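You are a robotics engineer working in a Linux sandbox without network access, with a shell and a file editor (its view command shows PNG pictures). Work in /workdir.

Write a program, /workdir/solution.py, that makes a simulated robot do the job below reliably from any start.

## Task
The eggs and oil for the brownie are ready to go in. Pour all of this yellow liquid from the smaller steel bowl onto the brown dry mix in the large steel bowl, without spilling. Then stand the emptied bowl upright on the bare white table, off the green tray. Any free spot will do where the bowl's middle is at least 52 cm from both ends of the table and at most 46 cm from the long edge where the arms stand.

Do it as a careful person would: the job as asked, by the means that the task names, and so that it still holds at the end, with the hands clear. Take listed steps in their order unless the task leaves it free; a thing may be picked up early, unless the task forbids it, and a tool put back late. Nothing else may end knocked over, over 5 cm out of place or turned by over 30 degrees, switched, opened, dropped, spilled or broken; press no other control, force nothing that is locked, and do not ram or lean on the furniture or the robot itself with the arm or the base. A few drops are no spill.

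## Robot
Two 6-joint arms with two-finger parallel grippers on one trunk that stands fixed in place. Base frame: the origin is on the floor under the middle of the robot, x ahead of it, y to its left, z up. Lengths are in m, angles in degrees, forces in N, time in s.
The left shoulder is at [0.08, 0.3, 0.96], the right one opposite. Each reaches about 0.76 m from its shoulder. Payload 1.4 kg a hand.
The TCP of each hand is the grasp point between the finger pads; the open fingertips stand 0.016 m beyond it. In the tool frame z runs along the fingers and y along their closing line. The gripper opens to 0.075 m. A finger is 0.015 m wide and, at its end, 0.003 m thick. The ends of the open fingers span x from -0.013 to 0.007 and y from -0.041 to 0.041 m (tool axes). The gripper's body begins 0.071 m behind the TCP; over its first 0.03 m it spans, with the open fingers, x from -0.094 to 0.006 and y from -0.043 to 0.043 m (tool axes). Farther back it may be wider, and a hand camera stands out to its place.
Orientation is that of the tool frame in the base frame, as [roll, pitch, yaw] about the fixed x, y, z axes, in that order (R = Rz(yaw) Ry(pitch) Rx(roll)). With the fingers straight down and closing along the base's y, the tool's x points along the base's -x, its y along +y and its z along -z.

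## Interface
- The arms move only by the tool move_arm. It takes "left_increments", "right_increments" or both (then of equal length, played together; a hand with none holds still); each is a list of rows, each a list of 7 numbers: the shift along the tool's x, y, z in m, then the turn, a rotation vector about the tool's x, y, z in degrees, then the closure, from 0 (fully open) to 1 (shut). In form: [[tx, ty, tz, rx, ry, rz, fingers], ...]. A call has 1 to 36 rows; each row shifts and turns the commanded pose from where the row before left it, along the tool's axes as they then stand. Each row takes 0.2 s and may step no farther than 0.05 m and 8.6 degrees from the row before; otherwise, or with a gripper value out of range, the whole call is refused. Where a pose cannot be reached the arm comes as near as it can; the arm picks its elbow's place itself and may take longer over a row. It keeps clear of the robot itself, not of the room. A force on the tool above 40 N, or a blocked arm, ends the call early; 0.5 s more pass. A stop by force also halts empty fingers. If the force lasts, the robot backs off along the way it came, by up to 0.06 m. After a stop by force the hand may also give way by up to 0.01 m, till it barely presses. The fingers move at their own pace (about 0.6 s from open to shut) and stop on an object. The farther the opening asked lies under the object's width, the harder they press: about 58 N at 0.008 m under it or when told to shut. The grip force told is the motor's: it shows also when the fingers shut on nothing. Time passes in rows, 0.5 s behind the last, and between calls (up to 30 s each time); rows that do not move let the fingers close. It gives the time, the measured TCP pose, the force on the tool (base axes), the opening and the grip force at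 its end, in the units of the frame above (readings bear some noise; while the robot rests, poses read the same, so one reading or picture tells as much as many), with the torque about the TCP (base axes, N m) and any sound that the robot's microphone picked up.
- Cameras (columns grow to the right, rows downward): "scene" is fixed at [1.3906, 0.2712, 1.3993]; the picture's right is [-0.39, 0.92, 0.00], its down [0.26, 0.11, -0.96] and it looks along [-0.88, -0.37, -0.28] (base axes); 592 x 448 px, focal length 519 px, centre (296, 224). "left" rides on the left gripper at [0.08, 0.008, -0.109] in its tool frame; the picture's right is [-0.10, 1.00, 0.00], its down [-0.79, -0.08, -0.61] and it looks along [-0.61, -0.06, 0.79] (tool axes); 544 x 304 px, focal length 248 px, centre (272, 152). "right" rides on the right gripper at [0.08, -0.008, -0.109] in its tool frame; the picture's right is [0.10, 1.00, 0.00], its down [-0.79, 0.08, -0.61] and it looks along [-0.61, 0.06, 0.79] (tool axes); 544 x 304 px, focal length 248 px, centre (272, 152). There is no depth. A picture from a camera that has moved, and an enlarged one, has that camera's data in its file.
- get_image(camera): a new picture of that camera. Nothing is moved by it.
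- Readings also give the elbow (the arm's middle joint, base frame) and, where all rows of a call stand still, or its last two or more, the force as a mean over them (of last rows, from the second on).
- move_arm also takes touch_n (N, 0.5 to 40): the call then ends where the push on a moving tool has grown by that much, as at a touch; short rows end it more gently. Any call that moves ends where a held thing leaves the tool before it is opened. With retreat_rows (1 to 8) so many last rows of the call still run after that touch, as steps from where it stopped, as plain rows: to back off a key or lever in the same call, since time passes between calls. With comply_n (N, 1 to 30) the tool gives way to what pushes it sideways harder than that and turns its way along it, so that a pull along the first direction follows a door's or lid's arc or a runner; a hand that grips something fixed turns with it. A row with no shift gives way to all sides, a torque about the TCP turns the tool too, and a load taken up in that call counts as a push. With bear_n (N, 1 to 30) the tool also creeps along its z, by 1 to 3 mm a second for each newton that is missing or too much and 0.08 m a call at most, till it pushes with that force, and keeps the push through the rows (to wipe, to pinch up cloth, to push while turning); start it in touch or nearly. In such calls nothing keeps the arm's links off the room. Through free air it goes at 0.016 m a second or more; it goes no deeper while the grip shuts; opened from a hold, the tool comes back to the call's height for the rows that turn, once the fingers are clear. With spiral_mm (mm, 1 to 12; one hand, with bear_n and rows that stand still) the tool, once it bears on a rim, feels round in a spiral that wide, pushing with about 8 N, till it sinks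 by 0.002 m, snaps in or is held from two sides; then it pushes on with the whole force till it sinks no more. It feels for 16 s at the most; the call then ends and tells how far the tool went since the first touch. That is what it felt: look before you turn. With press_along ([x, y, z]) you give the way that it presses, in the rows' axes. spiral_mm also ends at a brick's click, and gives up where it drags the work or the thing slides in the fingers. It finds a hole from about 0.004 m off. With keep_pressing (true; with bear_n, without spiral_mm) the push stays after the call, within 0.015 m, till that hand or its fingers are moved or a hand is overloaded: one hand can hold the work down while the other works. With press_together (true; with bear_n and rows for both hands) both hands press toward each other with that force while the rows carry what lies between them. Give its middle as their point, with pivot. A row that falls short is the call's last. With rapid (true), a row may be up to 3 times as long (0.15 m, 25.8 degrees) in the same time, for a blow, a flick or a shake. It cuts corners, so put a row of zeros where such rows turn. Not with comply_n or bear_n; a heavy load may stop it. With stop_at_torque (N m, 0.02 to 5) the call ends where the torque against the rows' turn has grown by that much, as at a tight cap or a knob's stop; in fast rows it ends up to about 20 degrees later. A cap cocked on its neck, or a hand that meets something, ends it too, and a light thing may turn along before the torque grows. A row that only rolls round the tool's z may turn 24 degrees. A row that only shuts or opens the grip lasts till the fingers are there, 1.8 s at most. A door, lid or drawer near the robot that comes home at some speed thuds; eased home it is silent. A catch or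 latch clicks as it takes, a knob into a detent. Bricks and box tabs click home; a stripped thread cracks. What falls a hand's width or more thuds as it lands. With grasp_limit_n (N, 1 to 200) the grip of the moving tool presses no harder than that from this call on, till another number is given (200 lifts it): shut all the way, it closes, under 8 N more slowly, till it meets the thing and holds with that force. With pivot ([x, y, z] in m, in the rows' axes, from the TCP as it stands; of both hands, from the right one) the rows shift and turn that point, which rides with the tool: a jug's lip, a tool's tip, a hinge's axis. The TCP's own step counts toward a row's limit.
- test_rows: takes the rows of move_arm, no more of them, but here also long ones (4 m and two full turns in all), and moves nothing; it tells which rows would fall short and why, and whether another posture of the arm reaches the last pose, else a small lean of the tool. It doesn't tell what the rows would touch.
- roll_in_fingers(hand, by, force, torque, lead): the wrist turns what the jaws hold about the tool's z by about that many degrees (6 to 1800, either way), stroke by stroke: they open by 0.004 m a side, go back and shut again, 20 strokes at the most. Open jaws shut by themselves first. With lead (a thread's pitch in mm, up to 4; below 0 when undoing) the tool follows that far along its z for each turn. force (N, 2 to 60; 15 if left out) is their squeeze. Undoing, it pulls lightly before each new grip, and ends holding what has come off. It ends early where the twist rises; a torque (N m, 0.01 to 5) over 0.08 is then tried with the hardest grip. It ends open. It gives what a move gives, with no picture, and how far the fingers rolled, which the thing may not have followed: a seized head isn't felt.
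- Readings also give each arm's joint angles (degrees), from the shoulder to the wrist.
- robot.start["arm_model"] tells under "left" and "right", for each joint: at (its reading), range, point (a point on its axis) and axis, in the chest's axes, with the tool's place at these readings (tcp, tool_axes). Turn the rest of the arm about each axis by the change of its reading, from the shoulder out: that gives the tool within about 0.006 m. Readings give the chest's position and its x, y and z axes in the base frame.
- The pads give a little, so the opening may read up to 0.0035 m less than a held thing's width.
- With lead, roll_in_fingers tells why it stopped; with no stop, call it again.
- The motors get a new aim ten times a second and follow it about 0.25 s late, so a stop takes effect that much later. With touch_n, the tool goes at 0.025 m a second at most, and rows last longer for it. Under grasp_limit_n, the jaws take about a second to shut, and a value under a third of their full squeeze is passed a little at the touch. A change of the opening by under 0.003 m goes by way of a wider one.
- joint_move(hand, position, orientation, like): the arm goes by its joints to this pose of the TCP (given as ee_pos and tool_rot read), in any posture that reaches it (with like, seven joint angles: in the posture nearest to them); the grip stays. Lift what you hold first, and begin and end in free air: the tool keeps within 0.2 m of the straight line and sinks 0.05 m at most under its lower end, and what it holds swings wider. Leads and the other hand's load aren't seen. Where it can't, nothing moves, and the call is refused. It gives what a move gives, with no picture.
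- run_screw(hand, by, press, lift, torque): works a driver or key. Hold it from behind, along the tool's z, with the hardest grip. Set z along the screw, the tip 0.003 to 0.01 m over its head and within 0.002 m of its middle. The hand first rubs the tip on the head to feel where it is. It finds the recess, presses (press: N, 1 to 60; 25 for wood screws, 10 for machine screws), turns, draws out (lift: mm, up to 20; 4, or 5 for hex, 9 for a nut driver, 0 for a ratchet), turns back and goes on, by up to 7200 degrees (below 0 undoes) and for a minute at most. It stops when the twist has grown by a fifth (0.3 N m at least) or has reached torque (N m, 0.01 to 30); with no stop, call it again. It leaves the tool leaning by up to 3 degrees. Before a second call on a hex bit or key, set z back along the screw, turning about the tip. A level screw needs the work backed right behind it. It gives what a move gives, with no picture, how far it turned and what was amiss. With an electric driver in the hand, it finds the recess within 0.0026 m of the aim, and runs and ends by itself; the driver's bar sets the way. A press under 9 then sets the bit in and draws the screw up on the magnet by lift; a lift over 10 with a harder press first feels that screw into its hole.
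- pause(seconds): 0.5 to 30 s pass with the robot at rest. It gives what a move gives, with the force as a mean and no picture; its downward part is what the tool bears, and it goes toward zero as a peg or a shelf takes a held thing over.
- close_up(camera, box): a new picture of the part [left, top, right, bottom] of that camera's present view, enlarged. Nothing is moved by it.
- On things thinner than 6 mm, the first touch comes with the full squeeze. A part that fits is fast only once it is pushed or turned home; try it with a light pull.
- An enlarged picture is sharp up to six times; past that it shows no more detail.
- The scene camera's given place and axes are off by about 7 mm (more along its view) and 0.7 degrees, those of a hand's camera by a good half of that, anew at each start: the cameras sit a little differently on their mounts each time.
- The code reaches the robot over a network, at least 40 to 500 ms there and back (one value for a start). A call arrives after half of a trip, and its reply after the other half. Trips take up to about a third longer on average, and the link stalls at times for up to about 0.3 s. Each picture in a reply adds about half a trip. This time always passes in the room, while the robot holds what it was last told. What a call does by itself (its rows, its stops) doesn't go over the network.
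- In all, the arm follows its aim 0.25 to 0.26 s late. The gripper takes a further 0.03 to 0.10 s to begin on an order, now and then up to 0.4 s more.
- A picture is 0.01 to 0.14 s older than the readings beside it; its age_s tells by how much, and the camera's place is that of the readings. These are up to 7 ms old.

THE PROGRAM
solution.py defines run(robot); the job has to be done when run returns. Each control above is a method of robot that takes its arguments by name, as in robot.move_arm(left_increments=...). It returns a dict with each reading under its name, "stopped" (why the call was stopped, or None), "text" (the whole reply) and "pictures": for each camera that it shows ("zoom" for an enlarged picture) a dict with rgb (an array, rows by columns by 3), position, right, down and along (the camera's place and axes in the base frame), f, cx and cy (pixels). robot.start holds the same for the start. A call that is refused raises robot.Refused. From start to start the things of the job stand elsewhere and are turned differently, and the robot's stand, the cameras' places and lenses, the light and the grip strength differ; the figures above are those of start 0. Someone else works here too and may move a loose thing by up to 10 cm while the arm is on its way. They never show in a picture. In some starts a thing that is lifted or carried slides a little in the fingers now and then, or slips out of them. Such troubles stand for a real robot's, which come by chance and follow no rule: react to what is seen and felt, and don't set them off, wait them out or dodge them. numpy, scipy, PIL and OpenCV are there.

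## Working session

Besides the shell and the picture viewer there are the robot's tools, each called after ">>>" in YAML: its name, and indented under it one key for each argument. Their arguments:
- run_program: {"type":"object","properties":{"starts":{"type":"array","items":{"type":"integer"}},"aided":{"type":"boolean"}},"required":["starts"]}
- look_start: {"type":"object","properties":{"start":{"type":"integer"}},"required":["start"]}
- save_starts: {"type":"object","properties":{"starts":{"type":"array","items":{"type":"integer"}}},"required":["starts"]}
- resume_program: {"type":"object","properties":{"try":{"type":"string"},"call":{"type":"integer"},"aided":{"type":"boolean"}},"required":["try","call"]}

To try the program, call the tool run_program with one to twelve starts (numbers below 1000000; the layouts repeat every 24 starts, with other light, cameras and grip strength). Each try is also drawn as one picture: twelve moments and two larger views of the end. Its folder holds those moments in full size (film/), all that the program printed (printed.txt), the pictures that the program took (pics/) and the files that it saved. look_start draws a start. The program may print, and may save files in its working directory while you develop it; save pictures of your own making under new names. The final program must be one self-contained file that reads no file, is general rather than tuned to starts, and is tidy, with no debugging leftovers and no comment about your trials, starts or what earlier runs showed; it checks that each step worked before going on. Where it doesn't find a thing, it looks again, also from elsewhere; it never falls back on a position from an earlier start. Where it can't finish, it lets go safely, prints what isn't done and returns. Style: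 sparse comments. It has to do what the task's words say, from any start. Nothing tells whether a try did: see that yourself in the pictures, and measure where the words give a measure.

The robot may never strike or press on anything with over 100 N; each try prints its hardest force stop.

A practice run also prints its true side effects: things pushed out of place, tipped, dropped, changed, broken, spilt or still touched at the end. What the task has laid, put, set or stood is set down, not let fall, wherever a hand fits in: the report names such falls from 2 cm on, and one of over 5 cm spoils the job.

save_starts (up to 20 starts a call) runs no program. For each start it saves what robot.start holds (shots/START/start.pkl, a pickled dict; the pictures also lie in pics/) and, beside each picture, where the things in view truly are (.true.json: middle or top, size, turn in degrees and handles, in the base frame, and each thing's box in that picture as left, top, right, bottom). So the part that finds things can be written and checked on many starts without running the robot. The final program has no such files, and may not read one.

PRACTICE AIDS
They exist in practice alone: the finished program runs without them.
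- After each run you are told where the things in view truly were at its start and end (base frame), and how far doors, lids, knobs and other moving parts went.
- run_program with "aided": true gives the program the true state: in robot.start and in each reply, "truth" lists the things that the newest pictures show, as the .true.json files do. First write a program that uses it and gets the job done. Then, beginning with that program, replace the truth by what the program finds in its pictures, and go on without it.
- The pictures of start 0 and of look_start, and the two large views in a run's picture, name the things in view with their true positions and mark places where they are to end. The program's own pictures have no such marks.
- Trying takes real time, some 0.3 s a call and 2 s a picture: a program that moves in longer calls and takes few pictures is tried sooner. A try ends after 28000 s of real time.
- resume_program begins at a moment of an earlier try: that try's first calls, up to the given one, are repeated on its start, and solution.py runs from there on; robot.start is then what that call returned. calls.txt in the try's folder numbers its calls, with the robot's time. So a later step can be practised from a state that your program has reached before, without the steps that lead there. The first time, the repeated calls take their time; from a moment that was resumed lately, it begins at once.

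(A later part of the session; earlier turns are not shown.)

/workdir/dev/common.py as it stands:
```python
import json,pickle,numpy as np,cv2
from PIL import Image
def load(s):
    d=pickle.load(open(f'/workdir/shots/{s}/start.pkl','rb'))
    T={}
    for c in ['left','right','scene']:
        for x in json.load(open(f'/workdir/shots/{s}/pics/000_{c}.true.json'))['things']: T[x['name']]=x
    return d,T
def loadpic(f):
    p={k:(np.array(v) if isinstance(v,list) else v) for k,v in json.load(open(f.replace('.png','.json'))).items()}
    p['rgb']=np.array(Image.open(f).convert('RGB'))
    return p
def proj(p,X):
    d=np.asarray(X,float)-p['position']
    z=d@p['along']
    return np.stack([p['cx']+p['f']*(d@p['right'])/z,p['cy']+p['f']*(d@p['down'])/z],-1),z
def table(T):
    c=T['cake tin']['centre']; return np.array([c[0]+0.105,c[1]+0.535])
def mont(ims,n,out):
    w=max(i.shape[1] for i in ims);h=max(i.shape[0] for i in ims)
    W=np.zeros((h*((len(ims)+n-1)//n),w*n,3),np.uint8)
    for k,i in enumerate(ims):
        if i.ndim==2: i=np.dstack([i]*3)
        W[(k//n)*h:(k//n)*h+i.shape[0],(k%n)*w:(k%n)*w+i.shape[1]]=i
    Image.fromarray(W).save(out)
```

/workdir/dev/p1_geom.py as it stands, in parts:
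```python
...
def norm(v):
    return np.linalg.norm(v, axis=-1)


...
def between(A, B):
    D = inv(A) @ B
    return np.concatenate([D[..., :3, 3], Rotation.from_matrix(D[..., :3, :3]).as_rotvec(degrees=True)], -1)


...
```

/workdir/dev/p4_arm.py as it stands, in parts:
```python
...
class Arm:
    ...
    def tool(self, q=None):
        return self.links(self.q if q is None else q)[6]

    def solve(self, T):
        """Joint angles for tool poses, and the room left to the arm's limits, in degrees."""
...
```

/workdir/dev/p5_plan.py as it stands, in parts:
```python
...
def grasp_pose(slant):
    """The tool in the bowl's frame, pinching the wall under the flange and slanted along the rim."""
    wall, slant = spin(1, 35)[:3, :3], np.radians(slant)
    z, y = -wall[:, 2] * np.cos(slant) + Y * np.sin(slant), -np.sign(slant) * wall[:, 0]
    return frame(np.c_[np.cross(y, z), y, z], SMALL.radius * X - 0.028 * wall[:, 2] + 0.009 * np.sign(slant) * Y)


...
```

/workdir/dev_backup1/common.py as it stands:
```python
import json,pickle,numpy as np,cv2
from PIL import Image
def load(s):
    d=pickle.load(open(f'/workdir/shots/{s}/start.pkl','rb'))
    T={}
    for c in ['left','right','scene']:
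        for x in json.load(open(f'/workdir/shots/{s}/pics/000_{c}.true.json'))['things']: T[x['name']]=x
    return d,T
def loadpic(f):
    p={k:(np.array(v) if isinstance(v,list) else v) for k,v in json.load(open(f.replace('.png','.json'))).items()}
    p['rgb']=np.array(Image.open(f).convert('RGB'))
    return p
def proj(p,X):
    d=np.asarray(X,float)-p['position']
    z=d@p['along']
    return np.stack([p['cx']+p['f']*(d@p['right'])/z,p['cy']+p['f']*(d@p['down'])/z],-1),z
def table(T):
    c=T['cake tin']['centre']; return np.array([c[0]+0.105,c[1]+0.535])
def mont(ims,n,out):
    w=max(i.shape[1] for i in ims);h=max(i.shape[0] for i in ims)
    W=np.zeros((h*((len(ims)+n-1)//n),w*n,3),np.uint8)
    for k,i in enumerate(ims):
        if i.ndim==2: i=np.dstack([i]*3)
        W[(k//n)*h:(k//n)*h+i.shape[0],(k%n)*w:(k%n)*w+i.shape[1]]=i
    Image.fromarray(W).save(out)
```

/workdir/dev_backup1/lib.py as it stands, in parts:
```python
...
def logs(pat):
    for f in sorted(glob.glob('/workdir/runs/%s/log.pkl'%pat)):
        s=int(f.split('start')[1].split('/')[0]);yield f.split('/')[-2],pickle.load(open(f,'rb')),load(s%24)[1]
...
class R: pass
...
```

```bash
cd /workdir && for s in 55 65 49 69 60 58 70 64; do echo "== $s"; grep -E "anew|Not done|placed|!!|Trace|cpu" runs/011_start$s/printed.txt | cut -c1-160 | head -14; done; grep -v -E "^(viewpoint|travel|scene)" runs/011_start60/printed.txt | cut -c1-170
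```

```text
== 55
Taking the job up anew: the way is out of reach.
Taking the job up anew: the way is out of reach.
  !! moved 96 small mixing bowl [0.517, -0.012, 0.95] [0.518, -0.006, 0.953] 90.0 4
placed [ 0.498 -0.208  0.99 ] 0.025
cpu 37
== 65
  !! moved 32 small mixing bowl [0.583, -0.032, 0.95] [0.583, -0.023, 0.953] 96.0 4
Taking the job up anew: the left arm stopped early (stopped in row 22 (left hand): the arm was blocked; the commanded pose is now the measured one).
Taking the job up anew: the bowl doesn't come to stand.
  !! moved 72 large mixing bowl [0.619, 0.214, 0.962] [0.613, 0.21, 0.967] 97.0 5
Taking the job up anew: the bowl doesn't come to stand.
  !! moved 78 large mixing bowl [0.611, 0.21, 0.968] [0.613, 0.215, 0.961] 99.0 0
Taking the job up anew: the bowl doesn't come to stand.
  !! moved 110 large mixing bowl [0.609, 0.215, 0.961] [0.605, 0.215, 0.962] 106.0 0
Taking the job up anew: the bowl doesn't come to stand.
Taking the job up anew: the bowl doesn't come to stand.
  !! moved 152 large mixing bowl [0.594, 0.215, 0.961] [0.589, 0.215, 0.962] 123.0 0
  !! moved 156 large mixing bowl [0.587, 0.215, 0.962] [0.585, 0.212, 0.965] 126.0 4
  !! moved 157 large mixing bowl [0.585, 0.212, 0.965] [0.584, 0.209, 0.968] 127.0 6
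  !! moved 162 large mixing bowl [0.584, 0.208, 0.969] [0.572, 0.176, 0.967] 131.0 5
== 49
  !! moved 30 small mixing bowl [0.532, -0.23, 0.95] [0.534, -0.231, 0.954] 88.0 5
Taking the job up anew: the right arm stopped early (stopped in row 31 (right hand): the arm was blocked; the commanded pose is now the measured one).
  !! moved 80 small mixing bowl [0.516, -0.232, 0.95] [0.522, -0.229, 0.95] 91.0 0
  !! moved 84 small mixing bowl [0.522, -0.229, 0.95] [0.516, -0.233, 0.953] 92.0 5
Taking the job up anew: the right arm stopped early (stopped in row 24 (right hand): the arm was blocked; the commanded pose is now the measured one).
Taking the job up anew: the right arm stopped early (out of reach).
  !! moved 133 small mixing bowl [0.503, -0.232, 0.95] [0.534, -0.217, 0.95] 115.0 0
Taking the job up anew: a bowl was moved.
  !! moved 138 small mixing bowl [0.536, -0.216, 0.95] [0.53, -0.215, 0.95] 106.0 0
  !! moved 163 small mixing bowl [0.53, -0.215, 0.95] [0.568, -0.219, 0.95] 123.0 0
Taking the job up anew: a bowl was moved.
  !! moved 193 small mixing bowl [0.568, -0.219, 0.95] [0.613, -0.215, 0.95] 143.0 0
Taking the job up anew: a bowl was moved.
  !! moved 198 small mixing bowl [0.615, -0.215, 0.95] [0.607, -0.232, 0.95] 113.0 0
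== 69
Taking the job up anew: the right arm stopped early (the controller broke the call off; the robot may have moved).
Taking the job up anew: the bowl doesn't come to stand.
  !! moved 77 cake tin [0.515, -0.585, 0.937] [0.539, -0.643, 0.937] 109.0 0
  !! moved 77 silicone spatula [0.515, -0.745, 0.906] [0.515, -0.749, 0.906] 175.0 0
Taking the job up anew: the right arm stopped early (out of reach).
Taking the job up anew: the way is out of reach.
Taking the job up anew: the way is out of reach.
Taking the job up anew: the way is out of reach.
Not done: the emptied bowl isn't stood on the table, because the way is out of reach.
cpu 24
== 60
Taking the job up anew: the right arm stopped early (stopped in row 10 (right hand): the held thing left the tool; the commanded pose is now the measured one).
Not done: the liquid isn't poured, because the two steel bowls weren't found.
cpu 52
== 58
  !! moved 30 small mixing bowl [0.387, -0.161, 0.95] [0.392, -0.161, 0.953] 87.0 4
placed [ 0.546 -0.352  0.99 ] 0.025
cpu 21
== 70
Taking the job up anew: the right arm stopped early (the controller broke the call off; the robot may have moved).
Taking the job up anew: the right arm stopped early (stopped in row 13 (right hand): the arm was blocked; the commanded pose is now the measured one).
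  !! moved 94 small mixing bowl [0.526, -0.3, 0.95] [0.553, -0.287, 0.95] 118.0 0
  !! moved 95 small mixing bowl [0.553, -0.287, 0.95] [0.553, -0.292, 0.952] 114.0 3
Taking the job up anew: a bowl was moved.
  !! moved 99 small mixing bowl [0.553, -0.292, 0.952] [0.535, -0.3, 0.95] 104.0 0
  !! moved 121 small mixing bowl [0.535, -0.3, 0.95] [0.533, -0.3, 0.954] 103.0 5
placed [0.414 0.164 0.99 ] 0.023
cpu 50
== 64
  !! moved 30 small mixing bowl [0.532, -0.214, 0.95] [0.537, -0.21, 0.953] 87.0 4
Taking the job up anew: the right arm stopped early (the controller broke the call off; the robot may have moved).
Taking the job up anew: the right arm stopped early (stopped in row 18 (right hand): the arm was blocked; the commanded pose is now the measured one).
  !! moved 93 small mixing bowl [0.509, -0.216, 0.95] [0.522, -0.199, 0.95] 109.0 0
  !! moved 94 small mixing bowl [0.522, -0.199, 0.95] [0.524, -0.204, 0.952] 103.0 2
Taking the job up anew: a bowl was moved.
  !! moved 98 small mixing bowl [0.524, -0.204, 0.952] [0.507, -0.216, 0.95] 97.0 0
  !! moved 115 small mixing bowl [0.507, -0.216, 0.95] [0.512, -0.196, 0.951] 120.0 1
  !! moved 116 small mixing bowl [0.512, -0.196, 0.951] [0.514, -0.204, 0.953] 112.0 5
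  !! moved 119 small mixing bowl [0.514, -0.204, 0.953] [0.499, -0.208, 0.964] 124.0 19
Taking the job up anew: the right arm stopped early (out of reach).
Taking the job up anew: the way is out of reach.
Taking the job up anew: the way is out of reach.
Not done: the emptied bowl isn't stood on the table, because the way is out of reach.
   1 r 10 t 2.8 (3) e [-0.  0. -4.] lag [-0.  -0.4 -0.7  0.4  0.  -0. ] ld 0.0 w 0.0751 0  
   3 l 10 t 8.7 (11) e [-0.  0. -4.] lag [-0.  -0.4 -0.8  0.5 -0.  -0. ] ld 0.0 w 0.0751 0  
found [ 0.508 -0.216  0.994] [0.548 0.028 1.017] [0.877 0.716 0.873 0.743 0.703 0.84 ]
table 0.368 -1 1.789 middle -0.1 0.405 0.06
option right 42 [0.183 0.078 0.336] -130.0 [-120  110  140] [ 0.45  -0.424] -140.0 0.024
option right 54 [0.103 0.027 0.341] -110.0 [-135  110  130] [ 0.45  -0.424] -130.0 0.024
option left 42 [  inf 0.033 2.766] -180.0 [-135   40   70] [0.666 0.26 ] -160.0 0.006
option left 54 [  inf 0.018 2.1  ] -180.0 [-150   50   50] [0.714 0.248] -160.0 0.011
watcher 0.68 0.742 [0.845 1.    1.    0.878]
   21 r 29 t 62.7 (101) e [-0. -0.  3.] lag [-0.3  0.2  0.6 -0.5  0.7  0.2] ld 0.0 w 0.0564 0  
     24 refresh S d [-1. -3. -3.] 1.5 sc 0.84 [0.78 0.9 ] TRUE-this [1. 1. 3.] tilt 0/2
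     24 refresh L d [ 2.  1. -2.] 0.2 sc 0.83 [0.77 0.9 ] TRUE-this [-3. -1.  2.] tilt 0/0
inspect [-0.002 -0.002 -0.005] [-1.2  0.1 -0.5] 0.697 0.317
   25 r 11 t 69.7 (115) e [ 1. -1.  1.] lag [-0.  -0.5  0.8 -0.7  0.1  0.3] ld 0.0 w 0.0564 0  
     27 refresh S d [-0. -2. -3.] 1.4 sc 0.84 [0.79 0.9 ] TRUE-this [0. 1. 3.] tilt 0/1
     27 refresh L d [ 2.  1. -2.] 0.3 sc 0.83 [0.77 0.9 ] TRUE-this [-3. -1.  2.] tilt 0/0
   28 r 10 t 74.9 (125) e [-5.  1. -3.] lag [ 0.1  0.7 -0.8 -0.6 -0.3  0.2] ld 0.0 w 0.0564 0  
   29 r 2 t 76.3 (128) e [-0.  0.  0.] lag [ 0.   0.1 -0.3  0.4 -0.1  0.1] ld 0.0 w 0.0564 0  
     31 refresh S d [-1. -1. -2.] 1.2 sc 0.83 [0.77 0.89] TRUE-this [ 1. -1.  1.] tilt 0/1
     31 refresh L d [ 1.  1. -3.] 0.4 sc 0.84 [0.77 0.9 ] TRUE-this [-2. -1.  3.] tilt 0/0
   32 r 6 t 81.2 (138) e [1. 0. 2.] lag [ 0.   0.1 -0.3  0.8 -0.3  0.1] ld 0.0 w 0.0108 58  
   33 r 17 t 85.6 (149) e [7. 1. 3.] lag [-0.1 -0.7 -0.4  3.1 -0.1 -1.7] ld 7.0 w 0.0108 58  
      held TRUE-this [ 8. -1.  1.] tilt 2/0 room 52.0 45.0
     35 gauge S d [-1. -2. -5.] 1.2 sc 0.82 [0.71 0.93] TRUE-this [ 1. -1.  0.] tilt 2/3
      hold [ 0.086  0.009 -0.016] [-0.671  0.556 -0.49 ] yellow 0.6 nan
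   36 r 13 t 90.9 (163) e [-1. -0. 10.] lag [ 0.2  1.3 -0.5  1.5 -0.3 -0.2] ld 7.0 w 0.0108 58  
      held TRUE-this [ 1. -2.  5.] tilt 2/0 room 58.0 55.0
     38 gauge S d [ 3.  3. -7.] 3.9 sc 0.80 [0.77 0.83] TRUE-this [ 1. -3.  1.] tilt 2/2
      hold [ 0.089  0.009 -0.014] [-0.67   0.6   -0.437] yellow nan nan
     38 track L d [ 2.  2. -2.] 0.4 sc 0.84 [0.78 0.91] TRUE-this [-3. -2.  2.] tilt 0/0
   39 r 19 t 95.9 (233) e [-44. -84.  47.] lag [ 17.3  17.  -14.6   6.3 -24.8  -8. ] ld 7.0 w 0.0 45 stopped in row 10 (right hand): the held thing left the tool; the com
Taking the job up anew: the right arm stopped early (stopped in row 10 (right hand): the held thing left the tool; the commanded pose is now the measured one).
   40 r 5 t 98.3 (273) e [-0.  0. -1.] lag [-0.1  0.   0.  -0.2  0.2  0.1] ld 0.0 w 0.0567 0  
   41 r 13 t 101.9 (285) e [-3. -1.  2.] lag [ 0.3  0.6 -0.4  0.2 -0.4  0.2] ld 0.0 w 0.0567 0  
   42 r 11 t 105.3 (290) e [ 1. -1.  3.] lag [ 0.7  0.1  0.3  0.5 -0.5 -0.1] ld 0.0 w 0.0567 0  
found [ 0.512 -0.266  0.994] [0.547 0.019 1.017] [0.311 0.311 0.08  0.731 0.757 0.83 ]
found [ 0.562 -0.349  0.994] [0.553 0.019 1.017] [0.115 0.392 0.036 0.742 0.756 0.836]
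found [0.855 0.453 0.994] [0.553 0.025 1.017] [0.427 0.    0.    0.731 0.736 0.844]
found [ 0.562 -0.344  0.994] [0.552 0.02  1.017] [0.075 0.437 0.016 0.734 0.752 0.838]
Not done: the liquid isn't poured, because the two steel bowls weren't found.
cpu 52
                                                                                                                                                                          
```

```bash
cd /workdir && f(){ grep -v -E "^(viewpoint|travel|scene|option)|refresh|track" runs/011_start$1/printed.txt | sed -n "/^inspect/,\$p" | sed -e 's/TRUE-this/T/; s/stopped in row/STOP/; s/; the commanded pose.*//' | tr -s ' ' | cut -c1-150 | head -$2; }; f 58 50; echo; f 55 14; echo; f 65 26
```

```text
inspect [ 0.001 -0.001 -0.003] [ 1.4 -0.4 -0.8] 0.706 0.202
 23 r 10 t 57.1 (103) e [-1. 0. 1.] lag [ 0.3 0.2 0.1 -0.3 -0.6 0. ] ld 0.0 w 0.0562 0 
 26 r 11 t 61.5 (112) e [0. 0. 2.] lag [-0.3 0.1 0.4 -0.5 0.4 -0.2] ld 0.0 w 0.0562 0 
 27 r 2 t 62.5 (113) e [-0. 0. -0.] lag [-0.2 -0.1 0.1 -0.2 0.2 -0.2] ld 0.0 w 0.0562 0 
 !! moved 30 small mixing bowl [0.387, -0.161, 0.95] [0.392, -0.161, 0.953] 87.0 4
 30 r 6 t 66.4 (141) e [-3. -1. -4.] lag [-0.1 -0.3 -0.1 -0.7 0.3 0.8] ld 0.0 w 0.0104 53 
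 31 r 18 t 70.7 (150) e [7. 3. 3.] lag [-0.2 -0.1 -0.9 3.2 -0.2 -0.8] ld 7.0 w 0.0104 54 
 held T [13. 3. 13.] tilt 7/0 room 36.0 29.0
 33 gauge S d [ 6. -1. 7.] 5.6 sc 0.76 [0.7 0.81] T [-1. -3. -0.] tilt 7/8
 hold [ 0.093 0.01 -0.021] [-0.603 0.494 -0.627] yellow 0.783 nan
 34 r 14 t 75.1 (164) e [ 1. -0. 4.] lag [ 0.1 0.7 -0.4 1.1 -0. -0.1] ld 7.0 w 0.0104 53 
 held T [ 1. -5. 7.] tilt 1/0 room 43.0 35.0
 36 gauge S d [-0. -1. 2.] 1.2 sc 0.73 [0.69 0.77] T [-0. -3. -0.] tilt 1/0
 hold [ 0.092 0.009 -0.024] [-0.606 0.509 -0.612] yellow nan nan
 37 r 26 t 82.5 (191) e [-0. -5. 7.] lag [ 0.3 0.5 0.4 -0. 0.5 0.4] ld 7.0 w 0.0104 53 
 held T [ 3. -11. 6.] tilt 21/22 room 21.0 24.0
 39 gauge S d [ 1. -5. 0.] 1.9 sc 0.61 [0.41 0.82] T [ 1. -2. -1.] tilt 21/21
 hold [ 0.088 0.009 -0.02 ] [-0.63 0.487 -0.605] yellow 0.955 nan
 40 r 22 t 88.5 (276) e [ 4. 2. -5.] lag [ 0. -1.7 1.8 -1.4 -0.1 0.5] ld 6.8 w 0.0104 52 
 held T [ 2. -0. -12.] tilt 43/42 room 28.0 24.0
 42 gauge S d [ 0. 0. -3.] 0.2 sc 0.62 [0.5 0.73] T [-1. -1. -2.] tilt 43/42
 hold [ 0.09 0.009 -0.018] [-0.629 0.491 -0.603] yellow 0.514 nan
 43 r 20 t 94.3 (605) e [ 1. -1. 4.] lag [ 0.2 0.1 0.1 0.6 -0.2 0.3] ld 4.8 w 0.0104 53 
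 held T [-1. -0. -0.] tilt 63/62 room 46.0 38.0
 45 gauge S d [-2. 6. -1.] 1.5 sc 0.44 [0.5 0.39] T [-0. -4. -2.] tilt 63/62
 45 gauge S d [-8. 13. 7.] 8.4 sc 0.46 [0.47 0.45] T [ 10. -8. -11.] tilt 63/62
 hold [ 0.089 0.009 -0.042] [-0.676 0.557 -0.482] yellow 0.118 nan
 46 r 23 t 100.9 (1075) e [ 1. 2. -6.] lag [-0. -0.4 -0.1 -0.7 -0.2 -0. ] ld 3.2 w 0.0104 52 
 47 r 23 t 106.2 (1369) e [-2. -1. -0.] lag [-0.1 0.7 -0.4 -0.9 -0.2 0.3] ld 3.0 w 0.0101 53 
 held T [ 12. -10. -10.] tilt 102/102 room 45.0 48.0
 49 r 25 t 120.6 (2105) e [-6. 2. -2.] lag [-0.5 1. -1.2 -0.2 0.3 0. ] ld 3.0 w 0.0104 53 
 held T [ 2. -2. -16.] tilt 24/22 room 48.0 48.0
 51 gauge S d [ 3. -7. -13.] 8.7 sc 0.66 [0.51 0.82] T [ 0. 0. -2.] tilt 24/25
 hold [ 0.088 0.009 -0.021] [-0.624 0.492 -0.608] yellow 0.0 nan
 52 r 25 t 127.4 (2468) e [-2. 2. -3.] lag [-0.2 0.4 -0.8 0. -0.3 0.1] ld 3.0 w 0.0104 53 
 held T [ 0. 13. -0.] tilt 1/0 room 45.0 34.0
 54 gauge S d [ 8. 16. 6.] 0.5 sc 0.69 [0.64 0.75] T [-5. -5. -2.] tilt 1/0
 hold [ 0.103 0.01 -0.026] [-0.618 0.49 -0.615] yellow nan nan
 55 r 12 t 131.5 (2499) e [ 0. -1. -1.] lag [ 0.2 -0.8 1.1 -1.5 -0.3 -0.3] ld 3.0 w 0.0104 53 
 held T [-7. -6. -4.] tilt 1/0 room 53.0 44.0
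 57 gauge S d [-1. -0. 1.] 0.5 sc 0.68 [0.57 0.78] T [-6. -5. -3.] tilt 1/1
 hold [ 0.102 0.01 -0.028] [-0.612 0.491 -0.62 ] yellow nan nan
 58 r 8 t 134.8 (2519) e [-0. -1. 4.] lag [ 0.2 0.4 0.4 -0.6 -0.1 -0.3] ld 3.0 w 0.0104 53 
 held T [-6. -7. 2.] tilt 0/0 room 50.0 50.0
 59 r 13 t 138.2 (2538) e [-2. -1. 5.] lag [ 0.1 0.9 0.2 -0.6 0.2 0. ] ld 0.0 w 0.0104 53 
 held T [-7. -6. 4.] tilt 1/0 room 48.0 48.0
 61 gauge S d [ 0. -0. 2.] 0.7 sc 0.71 [0.6 0.81] T [-6. -4. -3.] tilt 1/1
 hold [ 0.102 0.01 -0.028] [-0.612 0.482 -0.628] yellow nan nan
 62 r 5 t 141.8 (2557) e [-1. -1. 6.] lag [ 0.1 0.8 0.3 -0.7 0.2 -0.1] ld 0.0 w 0.0558 0 
 63 r 13 t 145.1 (2567) e [-0. -0. -3.] lag [ 0.1 0.1 -0.5 0.4 -0.3 0.1] ld 0.0 w 0.0558 0 

inspect [ 0.004 -0.001 0.008] [-4.3 0.1 3.2] 0.516 0.0
 25 l 10 t 56.5 (95) e [-1. -0. 5.] lag [ 0.2 0.5 0.6 -0.7 -0.3 0.2] ld 0.0 w 0.0563 0 
 28 l 11 t 60.4 (104) e [-2. 4. -5.] lag [-0.3 0.3 -1.1 0.3 0.4 -0.3] ld 0.0 w 0.0563 0 
 29 l 2 t 61.4 (105) e [2. 0. 2.] lag [-0.2 -0.1 0.3 -0.1 0.3 -0.3] ld 0.0 w 0.0563 0 
 32 l 6 t 64.8 (120) e [-2. 0. -2.] lag [-0.1 -0.1 0.1 -0.8 0.7 0.2] ld 0.0 w 0.011 53 
 33 l 20 t 69.4 (129) e [ 5. -3. 6.] lag [-0.1 -0.1 -0.3 2.5 0.2 -0.6] ld 7.0 w 0.011 54 
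 held T [11. -6. 11.] tilt 5/0 room 68.0 63.0
 35 gauge S d [ 0. -0. 2.] 4.6 sc 0.81 [0.73 0.9 ] T [ 1. -3. 1.] tilt 5/6
 hold [ 0.09 0.009 -0.018] [-0.708 0.509 -0.491] yellow 0.924 nan
 36 l 13 t 73.2 (144) e [-1. -2. 10.] lag [ 0.2 0.7 0.1 0.9 0.1 -0.3] ld 7.0 w 0.011 54 
 held T [ 2. -8. 13.] tilt 1/0 room 32.0 35.0
 38 gauge S d [ 2. -2. 0.] 0.1 sc 0.73 [0.63 0.82] T [-0. -2. 1.] tilt 1/2
 hold [ 0.092 0.009 -0.018] [-0.707 0.51 -0.49 ] yellow 0.662 nan
 39 l 25 t 80.1 (160) e [-2. -2. 2.] lag [ 0. -0.2 0.8 -0.6 0.7 1. ] ld 7.0 w 0.011 54 

inspect [ 0. 0.004 -0.004] [ 1.1 1.9 -0.4] 0.567 0.0
 25 l 12 t 66.2 (106) e [-0. -1. 4.] lag [ 0.3 0.2 0.8 -0.9 -0.7 0.1] ld 0.0 w 0.0561 0 
 28 l 11 t 71.3 (117) e [-3. 4. -2.] lag [-0.3 0.7 -1.3 0.1 0.7 -0.5] ld 0.0 w 0.0561 0 
 29 l 2 t 72.6 (121) e [0. 1. 1.] lag [-0.3 0.2 -0.2 0.2 0.5 -0. ] ld 0.0 w 0.0561 0 
 !! moved 32 small mixing bowl [0.583, -0.032, 0.95] [0.583, -0.023, 0.953] 96.0 4
 32 l 6 t 77.0 (150) e [-2. 0. -2.] lag [-0. -0. -0.2 -0.2 0.4 0.4] ld 0.0 w 0.0102 60 
 33 l 22 t 82.7 (189) e [ -9. 6. -28.] lag [-0.2 -1. -1.4 -1.9 0.5 1.9] ld 7.0 w 0.0102 60 STOP 22 (left hand): the arm was blocked
Taking the job up anew: the left arm stopped early (STOP 22 (left hand): the arm was blocked
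 35 gauge S d [2. 7. 6.] 5.0 sc 0.86 [0.83 0.88] T [-4. 2. -2.] tilt 1/0
 hold [ 0.094 0.01 -0.022] [-0.671 0.509 -0.539] yellow 0.496 nan
 36 l 17 t 88.7 (249) e [ 7. -2. -23.] lag [-0.4 -4. 3.4 -3.1 0.5 -0.1] ld 7.0 w 0.0102 60 ['stops so far: 1']
 held T [ 1. -3. -27.] tilt 4/0 room 18.0 20.0
 37 l 2 t 90.1 (255) e [ 6. -6. -21.] lag [ 0.1 -3.5 2.1 -1.2 -0.1 0.6] ld 7.0 w 0.0102 60 ['stops so far: 1']
 held T [ -0. -6. -27.] tilt 3/0 room 19.0 19.0
 39 gauge S d [-9. 3. -4.] 0.7 sc 0.70 [0.51 0.88] T [ 4. -3. 1.] tilt 3/3
 hold [ 0.087 0.009 -0.019] [-0.662 0.515 -0.544] yellow 0.5 nan
 40 l 9 t 94.3 (266) e [-9. 3. -4.] lag [ 0.3 1.4 -2.1 -0.4 -0.3 -0. ] ld 7.0 w 0.0102 60 ['stops so far: 1']
 held T [-7. 1. -4.] tilt 1/0 room 47.0 19.0
 42 gauge S d [ 5. -1. 2.] 0.3 sc 0.79 [0.67 0.91] T [-3. -1. -2.] tilt 1/1
 hold [ 0.091 0.009 -0.021] [-0.664 0.51 -0.546] yellow 0.526 nan
 43 l 8 t 98.2 (279) e [-1. 3. 19.] lag [-0.1 2.7 -1.5 1.4 -0.2 -0.8] ld 7.0 w 0.0102 60 ['stops so far: 1']
 held T [-0. 4. 22.] tilt 3/0 room 59.0 49.0
 44 l 33 t 105.8 (297) e [-1. 7. 15.] lag [-0. 3.3 -3. 1.8 -1.1 -3.6] ld 0.0 w 0.0102 60 ['stops so far: 1']
 held T [ 1. 5. 27.] tilt 6/0 room 64.0 59.0
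 46 gauge S d [ 0. -3. 6.] 1.7 sc 0.81 [0.78 0.85] T [-1. 1. -2.] tilt 6/7
 hold [ 0.092 0.009 -0.024] [-0.684 0.487 -0.544] yellow 0.794 nan
```

View /workdir/runs/011_start60/film.png

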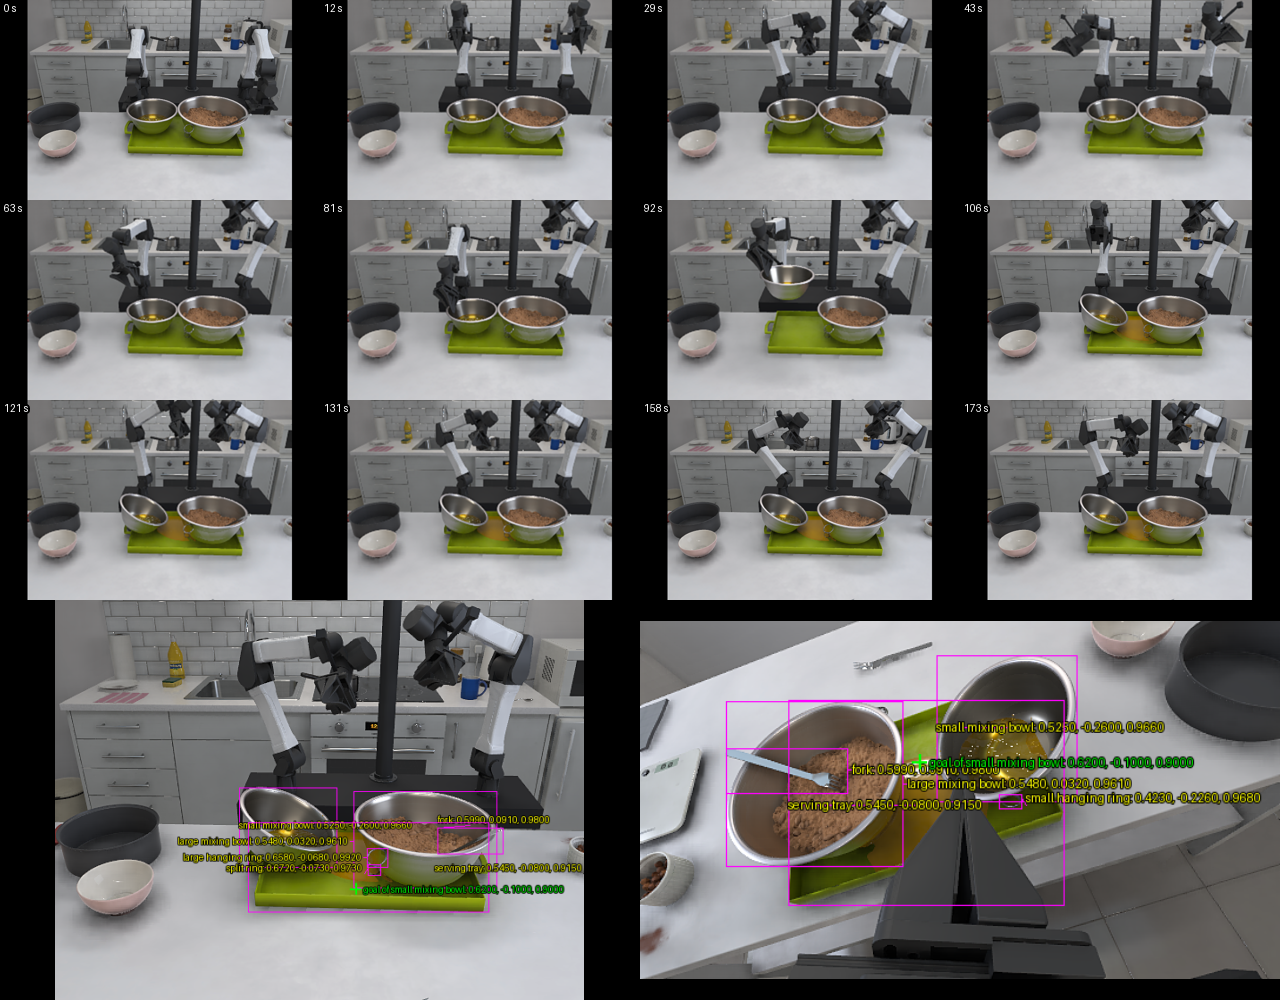

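```bash
cd /workdir && f(){ grep -v -E "^(viewpoint|travel|scene)|refresh|track" runs/011_start$1/printed.txt | sed -e 's/TRUE-this/T/; s/stopped in row/STOP/; s/; the commanded pose.*//' | tr -s ' ' | cut -c1-190; }; for s in 69 70 64 49; do echo "== $s"; f $s | grep "^option right" | head -2;  f $s | grep -B7 -m1 anew; done; f 55 | grep ^option| head -4; grep -n -i "broke" -r runs/011_start69/calls.txt | cut -c1-400
```

```text
== 69
option right 42 [0.114 0.44 0.935] -120.0 [-120 100 110] [ 0.438 -0.388] -130.0 0.01
option right 54 [0.044 0.1 0.943] -110.0 [-135 90 110] [ 0.438 -0.388] -120.0 0.01
 49 r 24 t 104.5 (1375) e [-1. 0. 0.] lag [-0.1 0. 0. -0.2 0.2 0.6] ld 3.0 w 0.0107 50 
 held T [-5. -5. 2.] tilt 103/102 room 15.0 13.0
 51 r 27 t 119.2 (2142) e [ 5. 6. -11.] lag [-0.6 -1.2 -0.8 1.3 1. 0.6] ld 3.0 w 0.0107 50 
 held T [ -2. 13. -17.] tilt 22/22 room 5.0 3.0
 53 gauge S d [-0. 12. -1.] 2.5 sc 0.81 [0.75 0.86] T [-5. -6. -2.] tilt 22/21
 hold [ 0.101 0.01 -0.021] [-0.707 0.509 -0.492] yellow 0.0 nan
 53 r 28 t 119.2 (2679) e [178. 318. 29.] lag [-67.1 -45.1 61.2 -20.1 75.4 -28.5] ld 3.0 w 0.0107 50 
Taking the job up anew: the right arm stopped early (the controller broke the call off; the robot may have moved).
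== 70
option right 42 [0.202 0.064 0.497] -130.0 [-120 100 140] [0.426 0.176] -110.0 0.028
option right 54 [0.321 0.026 0.334] -120.0 [-135 110 120] [0.426 0.188] -100.0 0.035
 47 r 22 t 118.3 (1422) e [-1. -1. 1.] lag [ 0.1 0.9 -0.4 -1.4 -0.2 -0.1] ld 3.0 w 0.0106 54 
 held T [-5. 0. 2.] tilt 103/102 room 21.0 23.0
 49 r 25 t 133.2 (1988) e [-5. 2. -1.] lag [-0.5 0.7 -0.7 -0.5 0.8 0.1] ld 3.0 w 0.0106 54 
 held T [-8. -0. -0.] tilt 22/22 room 33.0 23.0
 51 gauge S d [-1. 1. 1.] 1.4 sc 0.84 [0.81 0.87] T [-2. -4. 1.] tilt 22/21
 hold [ 0.095 0.01 -0.015] [-0.691 0.528 -0.494] yellow 0.0 nan
 51 r 31 t 133.2 (2596) e [ 172. -358. 39.] lag [ 47.5 13.1 -18.3 25.5 -17.2 42. ] ld 3.0 w 0.0106 54 
Taking the job up anew: the right arm stopped early (the controller broke the call off; the robot may have moved).
== 64
option right 42 [0.37 0.072 0.654] -120.0 [-120 110 150] [0.414 0.248] -100.0 0.024
option right 54 [0.848 0.024 0.501] -120.0 [-135 110 120] [0.414 0.248] -100.0 0.024
 47 r 25 t 101.4 (1398) e [ 2. 1. -8.] lag [ 0.1 -0.3 -0.2 -0.9 -0.1 -0.1] ld 3.0 w 0.0101 50 
 held T [ 0. -9. 1.] tilt 102/102 room 32.0 35.0
 49 r 28 t 116.3 (2186) e [-4. 2. -8.] lag [-0.4 0.2 -1.3 -0.4 0.2 0.4] ld 3.0 w 0.0101 50 
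 held T [ -9. 14. -15.] tilt 20/22 room 17.0 17.0
 51 gauge S d [-4. 14. -4.] 3.4 sc 0.86 [0.83 0.9 ] T [-0. -4. 0.] tilt 20/20
 hold [ 0.102 0.01 -0.026] [-0.641 0.478 -0.6 ] yellow 0.0 nan
 51 r 31 t 116.3 (2715) e [ 175. -312. 25.] lag [ 36. 24.8 -43. 29.5 3. 27.3] ld 3.0 w 0.0101 50 
Taking the job up anew: the right arm stopped early (the controller broke the call off; the robot may have moved).
== 49
option right 42 [0.338 0.124 1.023] -120.0 [-120 110 160] [0.378 0.212] -100.0 0.014
option right 54 [1.091 0.044 0.651] -110.0 [-135 110 140] [0.39 0.236] -90.0 0.026
 36 gauge S d [-4. -3. -1.] 0.4 sc 0.70 [0.69 0.71] T [ 4. -3. 2.] tilt 2/2
 hold [ 0.083 0.008 -0.012] [-0.616 0.505 -0.604] yellow nan nan
 37 r 19 t 87.9 (194) e [-2. -4. 7.] lag [ 0.3 0.7 0.2 -0. 0.3 0.3] ld 7.0 w 0.0101 58 
 held T [ 3. -8. 7.] tilt 26/22 room 23.0 26.0
 39 gauge S d [ 6. -0. -8.] 6.0 sc 0.66 [0.58 0.74] T [-5. 1. 5.] tilt 26/28
 hold [ 0.087 0.009 -0.006] [-0.534 0.518 -0.668] yellow 0.833 nan
 40 r 31 t 97.0 (299) e [ -4. -3. -38.] lag [-0. -2.2 0.6 -6.6 0.3 1.7] ld 6.8 w 0.0101 57 STOP 31 (right hand): the arm was blocked
Taking the job up anew: the right arm stopped early (STOP 31 (right hand): the arm was blocked
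option right 42 [0.05 inf 0.34] -110.0 [ -90 -180 -230] [ 0.498 -0.208] -140.0 0.025
option right 54 [0.039 inf 0.344] -110.0 [ -90 -180 -230] [ 0.498 -0.208] -140.0 0.025
option left 42 [0.166 0.021 1.194] 180.0 [-135 80 100] [ 0.462 -0.208] 160.0 0.022
option left 54 [0.144 0.007 0.688] -170.0 [-150 80 80] [ 0.462 -0.208] -180.0 0.022
```

```bash
cd /workdir && for s in 55 65 49 69 60 58 70 64; do echo "== $s"; grep -E "hold \[" runs/011_start$s/printed.txt | head -4 | tr -s ' ' | cut -c1-55 | paste -s; grep -E " [lr] 6 t" runs/011_start$s/printed.txt | sed 's/.*ld//' | paste -s;  done; cd dev; python3 -c "
from lib import *
for s in (42,54): print(grasp_pose(s)[:3,3],grasp_pose(s)[2,:3])"; sed -n 50,58p ../runs/011_start69/calls.txt | cut -c1-250
```

```text
== 55
 hold [ 0.09 0.009 -0.018] [-0.708 0.509 -0.491] yellow	 hold [ 0.092 0.009 -0.018] [-0.707 0.51 -0.49 ] yellow	 hold [ 0.077 0.008 -0.023] [-0.711 0.507 -0.488] yello	 hold [ 0.058 0.006 -0.022] [-0.809 0.36 -0.464] yellow
 0.0 w 0.011 53  	 0.0 w 0.0107 54  
== 65
 hold [ 0.094 0.01 -0.022] [-0.671 0.509 -0.539] yellow	 hold [ 0.087 0.009 -0.019] [-0.662 0.515 -0.544] yello	 hold [ 0.091 0.009 -0.021] [-0.664 0.51 -0.546] yellow	 hold [ 0.092 0.009 -0.024] [-0.684 0.487 -0.544] yello
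 0.0 w 0.0102 60  
== 49
 hold [ 0.087 0.009 -0.013] [-0.612 0.511 -0.604] yello	 hold [ 0.083 0.008 -0.012] [-0.616 0.505 -0.604] yello	 hold [ 0.087 0.009 -0.006] [-0.534 0.518 -0.668] yello	 hold [ 0.091 0.009 -0.016] [-0.6 0.523 -0.605] yellow 
 0.0 w 0.0101 56  	 0.0 w 0.0 41  ['stops so far: 1']	 0.0 w 0.0103 57  ['stops so far: 1']	 0.0 w 0.0 40  ['stops so far: 2']
== 69
 hold [ 0.096 0.01 -0.021] [-0.685 0.546 -0.482] yellow	 hold [ 0.088 0.009 -0.02 ] [-0.681 0.549 -0.484] yello	 hold [ 0.098 0.01 -0.018] [-0.704 0.519 -0.484] yellow	 hold [ 0.096 0.01 -0.023] [-0.68 0.538 -0.497] yellow 
 0.0 w 0.0109 50  	 3.0 w 0.0107 51  	 0.0 w 0.0107 50  
== 60
 hold [ 0.086 0.009 -0.016] [-0.671 0.556 -0.49 ] yello	 hold [ 0.089 0.009 -0.014] [-0.67 0.6 -0.437] yellow n
 0.0 w 0.0108 58  
== 58
 hold [ 0.093 0.01 -0.021] [-0.603 0.494 -0.627] yellow	 hold [ 0.092 0.009 -0.024] [-0.606 0.509 -0.612] yello	 hold [ 0.088 0.009 -0.02 ] [-0.63 0.487 -0.605] yellow	 hold [ 0.09 0.009 -0.018] [-0.629 0.491 -0.603] yellow
 0.0 w 0.0104 53  
== 70
 hold [ 0.091 0.009 -0.014] [-0.693 0.537 -0.481] yello	 hold [ 0.087 0.009 -0.015] [-0.682 0.548 -0.484] yello	 hold [ 0.092 0.009 -0.012] [-0.688 0.541 -0.484] yello	 hold [ 0.095 0.01 -0.015] [-0.665 0.559 -0.495] yellow
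 0.0 w 0.0106 54  	 0.0 w 0.0099 54  ['stops so far: 1']
== 64
 hold [ 0.094 0.01 -0.02 ] [-0.61 0.509 -0.607] yellow 	 hold [ 0.093 0.009 -0.022] [-0.602 0.519 -0.608] yello	 hold [ 0.098 0.01 -0.024] [-0.637 0.487 -0.597] yellow	 hold [ 0.095 0.01 -0.028] [-0.606 0.512 -0.609] yellow
 0.0 w 0.0105 50  	 0.0 w 0.0 39  ['stops so far: 1']	 0.0 w 0.0 39  ['stops so far: 1']	 0.0 w 0.0561 0  ['stops so far: 1']	 0.0 w 0.0101 50  ['stops so far: 1']
[ 0.089  0.009 -0.023] [-0.548  0.574 -0.609]
[ 0.089  0.009 -0.023] [-0.663  0.574 -0.481]
50 113.2 s pause
51 119.2 s move_arm
52 119.3 s get_image
53 119.5 s close_up
54 125.5 s get_image
55 125.6 s close_up
56 129.3 s move_arm
57 131.7 s move_arm
58 131.8 s get_image
```

```bash
cd /workdir/dev && cat > t10.py <<'EOF'
from lib import *
for name,log,T in logs('011*'):
    o=[];prev=None
    for e in log:
        if e['kind']=='move' and e['load']>0:
            d=between(e['meas'],e['cmd']);s=e['reply']['stopped']
            o.append('%d:%d/%.0f%s'%(e['n'],norm(d[:3])*1000,norm(d[3:]),'*' if s else ''))
            if s or norm(d[:3])>.15:
                print('   ',e['reply']['text'].replace('\n',' | ')[:150] if s else '', e['reply'][e['side']+'_force']);break
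    print(name,*o)
EOF
python3 t10.py; cd ..; for s in 70 64; do sed -n 49,53p runs/011_start$s/calls.txt | paste -s; done; ls runs/011_start60; grep -h "STOP\|stopped in row" runs/011_start{49,70,64}/printed.txt | grep -v anew | cut -c1-150
```

```text
    clock: 97.0 | left_ee_pos: [0.2876, 0.1814, 1.3] | left_tool_rot: [130.3, -37.8, 49.3] | left_force: [0.3, 0.4, -0.7] | left_moment: [-0.01, 0.0, 0.04 [-0.6, 0.2, -2.0]
011_start49 31:62/11 34:49/10 37:59/14 40:103/23*
011_start55 33:75/14 36:61/12 39:57/11 42:70/14 45:16/5 48:15/4 49:13/3 51:23/6 56:26/6 59:23/5 60:17/5 63:26/6 66:5/2 97:35/7 100:23/5 101:19/5 104:19/6 107:19/5
011_start58 31:61/12 34:50/11 37:54/11 40:64/13 43:36/7 46:31/6 47:20/4 49:23/4 52:22/5 55:22/6 58:19/5
    clock: 95.9 | left_ee_pos: [0.2905, 0.1806, 1.2911] | left_tool_rot: [132.8, -38.8, 48.1] | left_force: [-0.6, -0.6, 0.7] | left_moment: [-0.01, -0.02 [-1.0, 0.3, -2.0]
011_start60 33:62/11 36:51/9 39:101/12*
     [-3.0, -1.7, -6.0]
011_start64 31:63/11 34:51/10 37:61/14 40:69/16 43:48/9 46:41/7 47:41/7 49:29/6 51:363/29
    clock: 82.7 | left_ee_pos: [0.4853, -0.0654, 0.9778] | left_tool_rot: [134.5, 43.2, 64.9] | left_force: [-0.9, -0.5, -3.2] | left_moment: [-0.17, 0.27 [-0.9, -0.5, -3.2]
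011_start65 33:123/23*
     [1.8, 1.7, -1.7]
011_start69 33:69/11 36:56/10 39:49/14 42:50/13 45:24/6 48:14/4 49:14/3 51:25/6 53:359/24
     [-6.2, -0.8, -7.7]
011_start70 31:63/11 34:55/10 37:67/14 40:71/15 43:42/8 46:21/5 47:19/4 49:23/5 51:399/28
49 133.2 s move_arm	50 133.7 s get_image	51 134.4 s close_up	52 141.6 s get_image	53 142.2 s close_up
49 116.3 s move_arm	50 116.4 s get_image	51 116.6 s close_up	52 122.5 s get_image	53 122.8 s close_up
calls.txt
film
film.png
log.pkl
pics
printed.txt
solution.py
   40 r 31 t 97.0 (299) e [ -4.  -3. -38.] lag [-0.  -2.2  0.6 -6.6  0.3  1.7] ld 6.8 w 0.0101 57 stopped in row 31 (right hand): the arm was blocked;
   94 r 24 t 219.0 (1000) e [ -3.   0. -38.] lag [ 0.1 -1.7 -0.6 -5.2 -1.1  0.3] ld 6.8 w 0.0103 57 stopped in row 24 (right hand): the arm was blocke
   62 r 13 t 165.6 (3109) e [-132.  363.   18.] lag [-57.1  11.4 -15.1  10.5  14.6 -33.7] ld 0.0 w 0.0102 54 stopped in row 13 (right hand): the arm w
   61 r 18 t 139.3 (3372) e [-50. 260.  81.] lag [-33.4   8.1  -8.4  21.4   1.3 -25. ] ld 3.0 w 0.0103 50 stopped in row 18 (right hand): the arm was 
```

```bash
cd /workdir/dev && cat > t10.py <<'EOF'
from lib import *
for name,log,T in list(logs('011*'))+list(logs('009*')):
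    r=R();r.start=log[0]['start'];A={s:Arm(r,s) for s in('left','right')}
    for e in log:
        if e['kind']=='move' and e['load']>0:
            a=A[e['side']];s=e['reply']['stopped']
            M=a.tool(e['q']) if s else e['meas']
            d=between(M,e['cmd'])
            if norm(d[:3])>.15: break
            if norm(d[:3])>.06 or s: print(name,e['n'],'%d/%.1f'%(norm(d[:3])*1000,norm(d[3:])),(a.solve(e['cmd'])[0]-a.solve(M)[0]).round(1),'trim',e['trim'].round(1),e['reply'][e['side']+'_force'],e['reply'][e['side']+'_moment'],'*' if s else '')
            if s: break
EOF
python3 t10.py; grep -l "blocked" ../runs/00*/printed.txt
```

```text
011_start49 31 62/10.6 [-0.2 -2.6 -2.8 -5.1  3.   2.5] trim [ 0.2  0.3 -0.5 -0.3 -0.3  0.1] [0.2, 0.9, -7.7] [-0.48, 0.14, -0.11] 
011_start49 40 66/13.7 [ 0.1 -1.8 -2.7 -8.1 -0.9  1.7] trim [ 0.1  1.1 -0.2  2.3 -0.2 -0.6] [-0.6, 0.2, -2.0] [-0.18, 0.09, 0.03] *
011_start55 33 75/13.8 [-0.2 -2.3 -3.  -7.2  1.3  3. ] trim [-0.1  0.6 -0.4 -0.3  0.  -0.1] [-3.1, 4.5, -8.8] [-0.26, 0.46, -0.03] 
011_start55 36 61/12.4 [ 0.  -1.5 -2.8 -6.9  1.1  2.7] trim [-0.2  0.5 -0.6  1.4  0.1 -0.5] [-4.1, 3.5, -10.5] [-0.16, 0.41, -0.02] 
011_start55 42 70/14.4 [ 0.1 -3.2 -1.5 -8.7 -0.2  1.8] trim [-0.   0.8  0.1  1.6  0.7 -0. ] [4.8, -2.7, -2.3] [-0.17, 0.49, 0.02] 
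011_start58 31 61/12.4 [-0.2 -1.6 -3.  -7.   1.3  2.6] trim [ 0.   0.2  0.4 -0.5 -0.2 -0.1] [-1.1, 1.5, -9.7] [-0.35, 0.16, -0.06] 
011_start58 40 64/13.2 [ 0.2 -3.2 -0.8 -8.5 -0.4  1.6] trim [ 0.2  1.  -0.3  2.5  0.1 -0.5] [4.6, 1.4, -1.6] [-0.4, 0.01, 0.05] 
011_start60 33 62/10.9 [-0.1 -2.6 -2.5 -5.6  2.6  2.6] trim [ 0.1  0.1  0.  -1.  -0.1  0.3] [0.3, 0.6, -9.7] [-0.49, 0.02, -0.06] 
011_start60 39 76/15.0 [ 0.1 -2.3 -3.1 -8.3 -0.6  2.4] trim [ 0.1  0.5 -0.6  2.3 -0.4 -1. ] [-1.0, 0.3, -2.0] [-0.07, -0.06, -0.07] *
011_start64 31 63/11.2 [-0.3 -2.4 -3.  -5.6  3.4  2.5] trim [ 0.3  0.2 -0.3 -0.6 -0.3  0.5] [-0.7, 0.7, -9.8] [-0.48, 0.22, -0.06] 
011_start64 37 61/14.3 [ 0.3 -1.1 -3.6 -7.3 -1.4  3.5] trim [-0.   0.8 -0.9  1.1 -0.9 -0.6] [-6.7, -4.0, -10.7] [-0.43, 0.33, 0.03] 
011_start64 40 69/15.5 [ 0.2 -3.3 -1.  -9.4 -1.   2.5] trim [ 0.2  1.5 -1.2  1.7 -0.6  0.2] [5.6, 3.0, -1.8] [-0.39, 0.42, 0.02] 
011_start65 33 93/17.5 [  0.   -2.4  -2.9 -10.8   1.    3.8] trim [ 0.   0.6 -0.3 -0.6 -0.1 -0.3] [-0.9, -0.5, -3.2] [-0.17, 0.27, 0.0] *
011_start69 33 69/11.5 [-0.2 -2.7 -2.6 -5.9  3.   3. ] trim [ 0.2  0.4 -0.3 -0.7 -0.4  0.2] [-0.8, 0.3, -9.8] [-0.5, 0.02, -0.04] 
011_start70 31 63/10.9 [-0.4 -2.6 -2.6 -5.5  3.1  2.8] trim [ 0.2  0.2 -0.2 -0.6 -0.3  0.2] [0.4, 0.2, -8.4] [-0.49, 0.11, -0.08] 
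011_start70 37 67/14.0 [ 0.1 -2.1 -2.  -8.6  0.4  2.6] trim [-0.2  0.5 -0.7  2.2  0.1 -0.7] [-9.1, -2.6, -13.0] [-0.43, 0.09, 0.0] 
011_start70 40 71/14.7 [ 0.2 -3.4 -0.8 -9.3 -0.1  1.9] trim [ 0.   0.7  0.2  1.6  0.3 -0.5] [3.7, 1.6, -2.8] [-0.34, 0.29, -0.01] 
009_start0 31 70/13.5 [-0.  -2.6 -2.8 -7.5  1.8  2.3] trim [ 0.2  0.2  0.3 -0.6 -0.2  0. ] [1.0, 0.7, -9.0] [-0.4, 0.28, -0.07] 
009_start0 35 65/13.9 [ 0.2 -1.6 -3.4 -7.4 -0.4  2.6] trim [ 0.1  0.6 -0.2  1.  -0.3 -0.6] [-10.9, -6.3, -17.1] [-0.33, 0.19, 0.06] 
009_start0 38 77/15.5 [ 0.  -3.4 -2.  -8.7 -0.5  2.1] trim [ 0.1  1.1 -0.8  1.9 -0.1 -0.5] [-0.1, -1.1, -5.9] [-0.4, 0.24, 0.09] 
```

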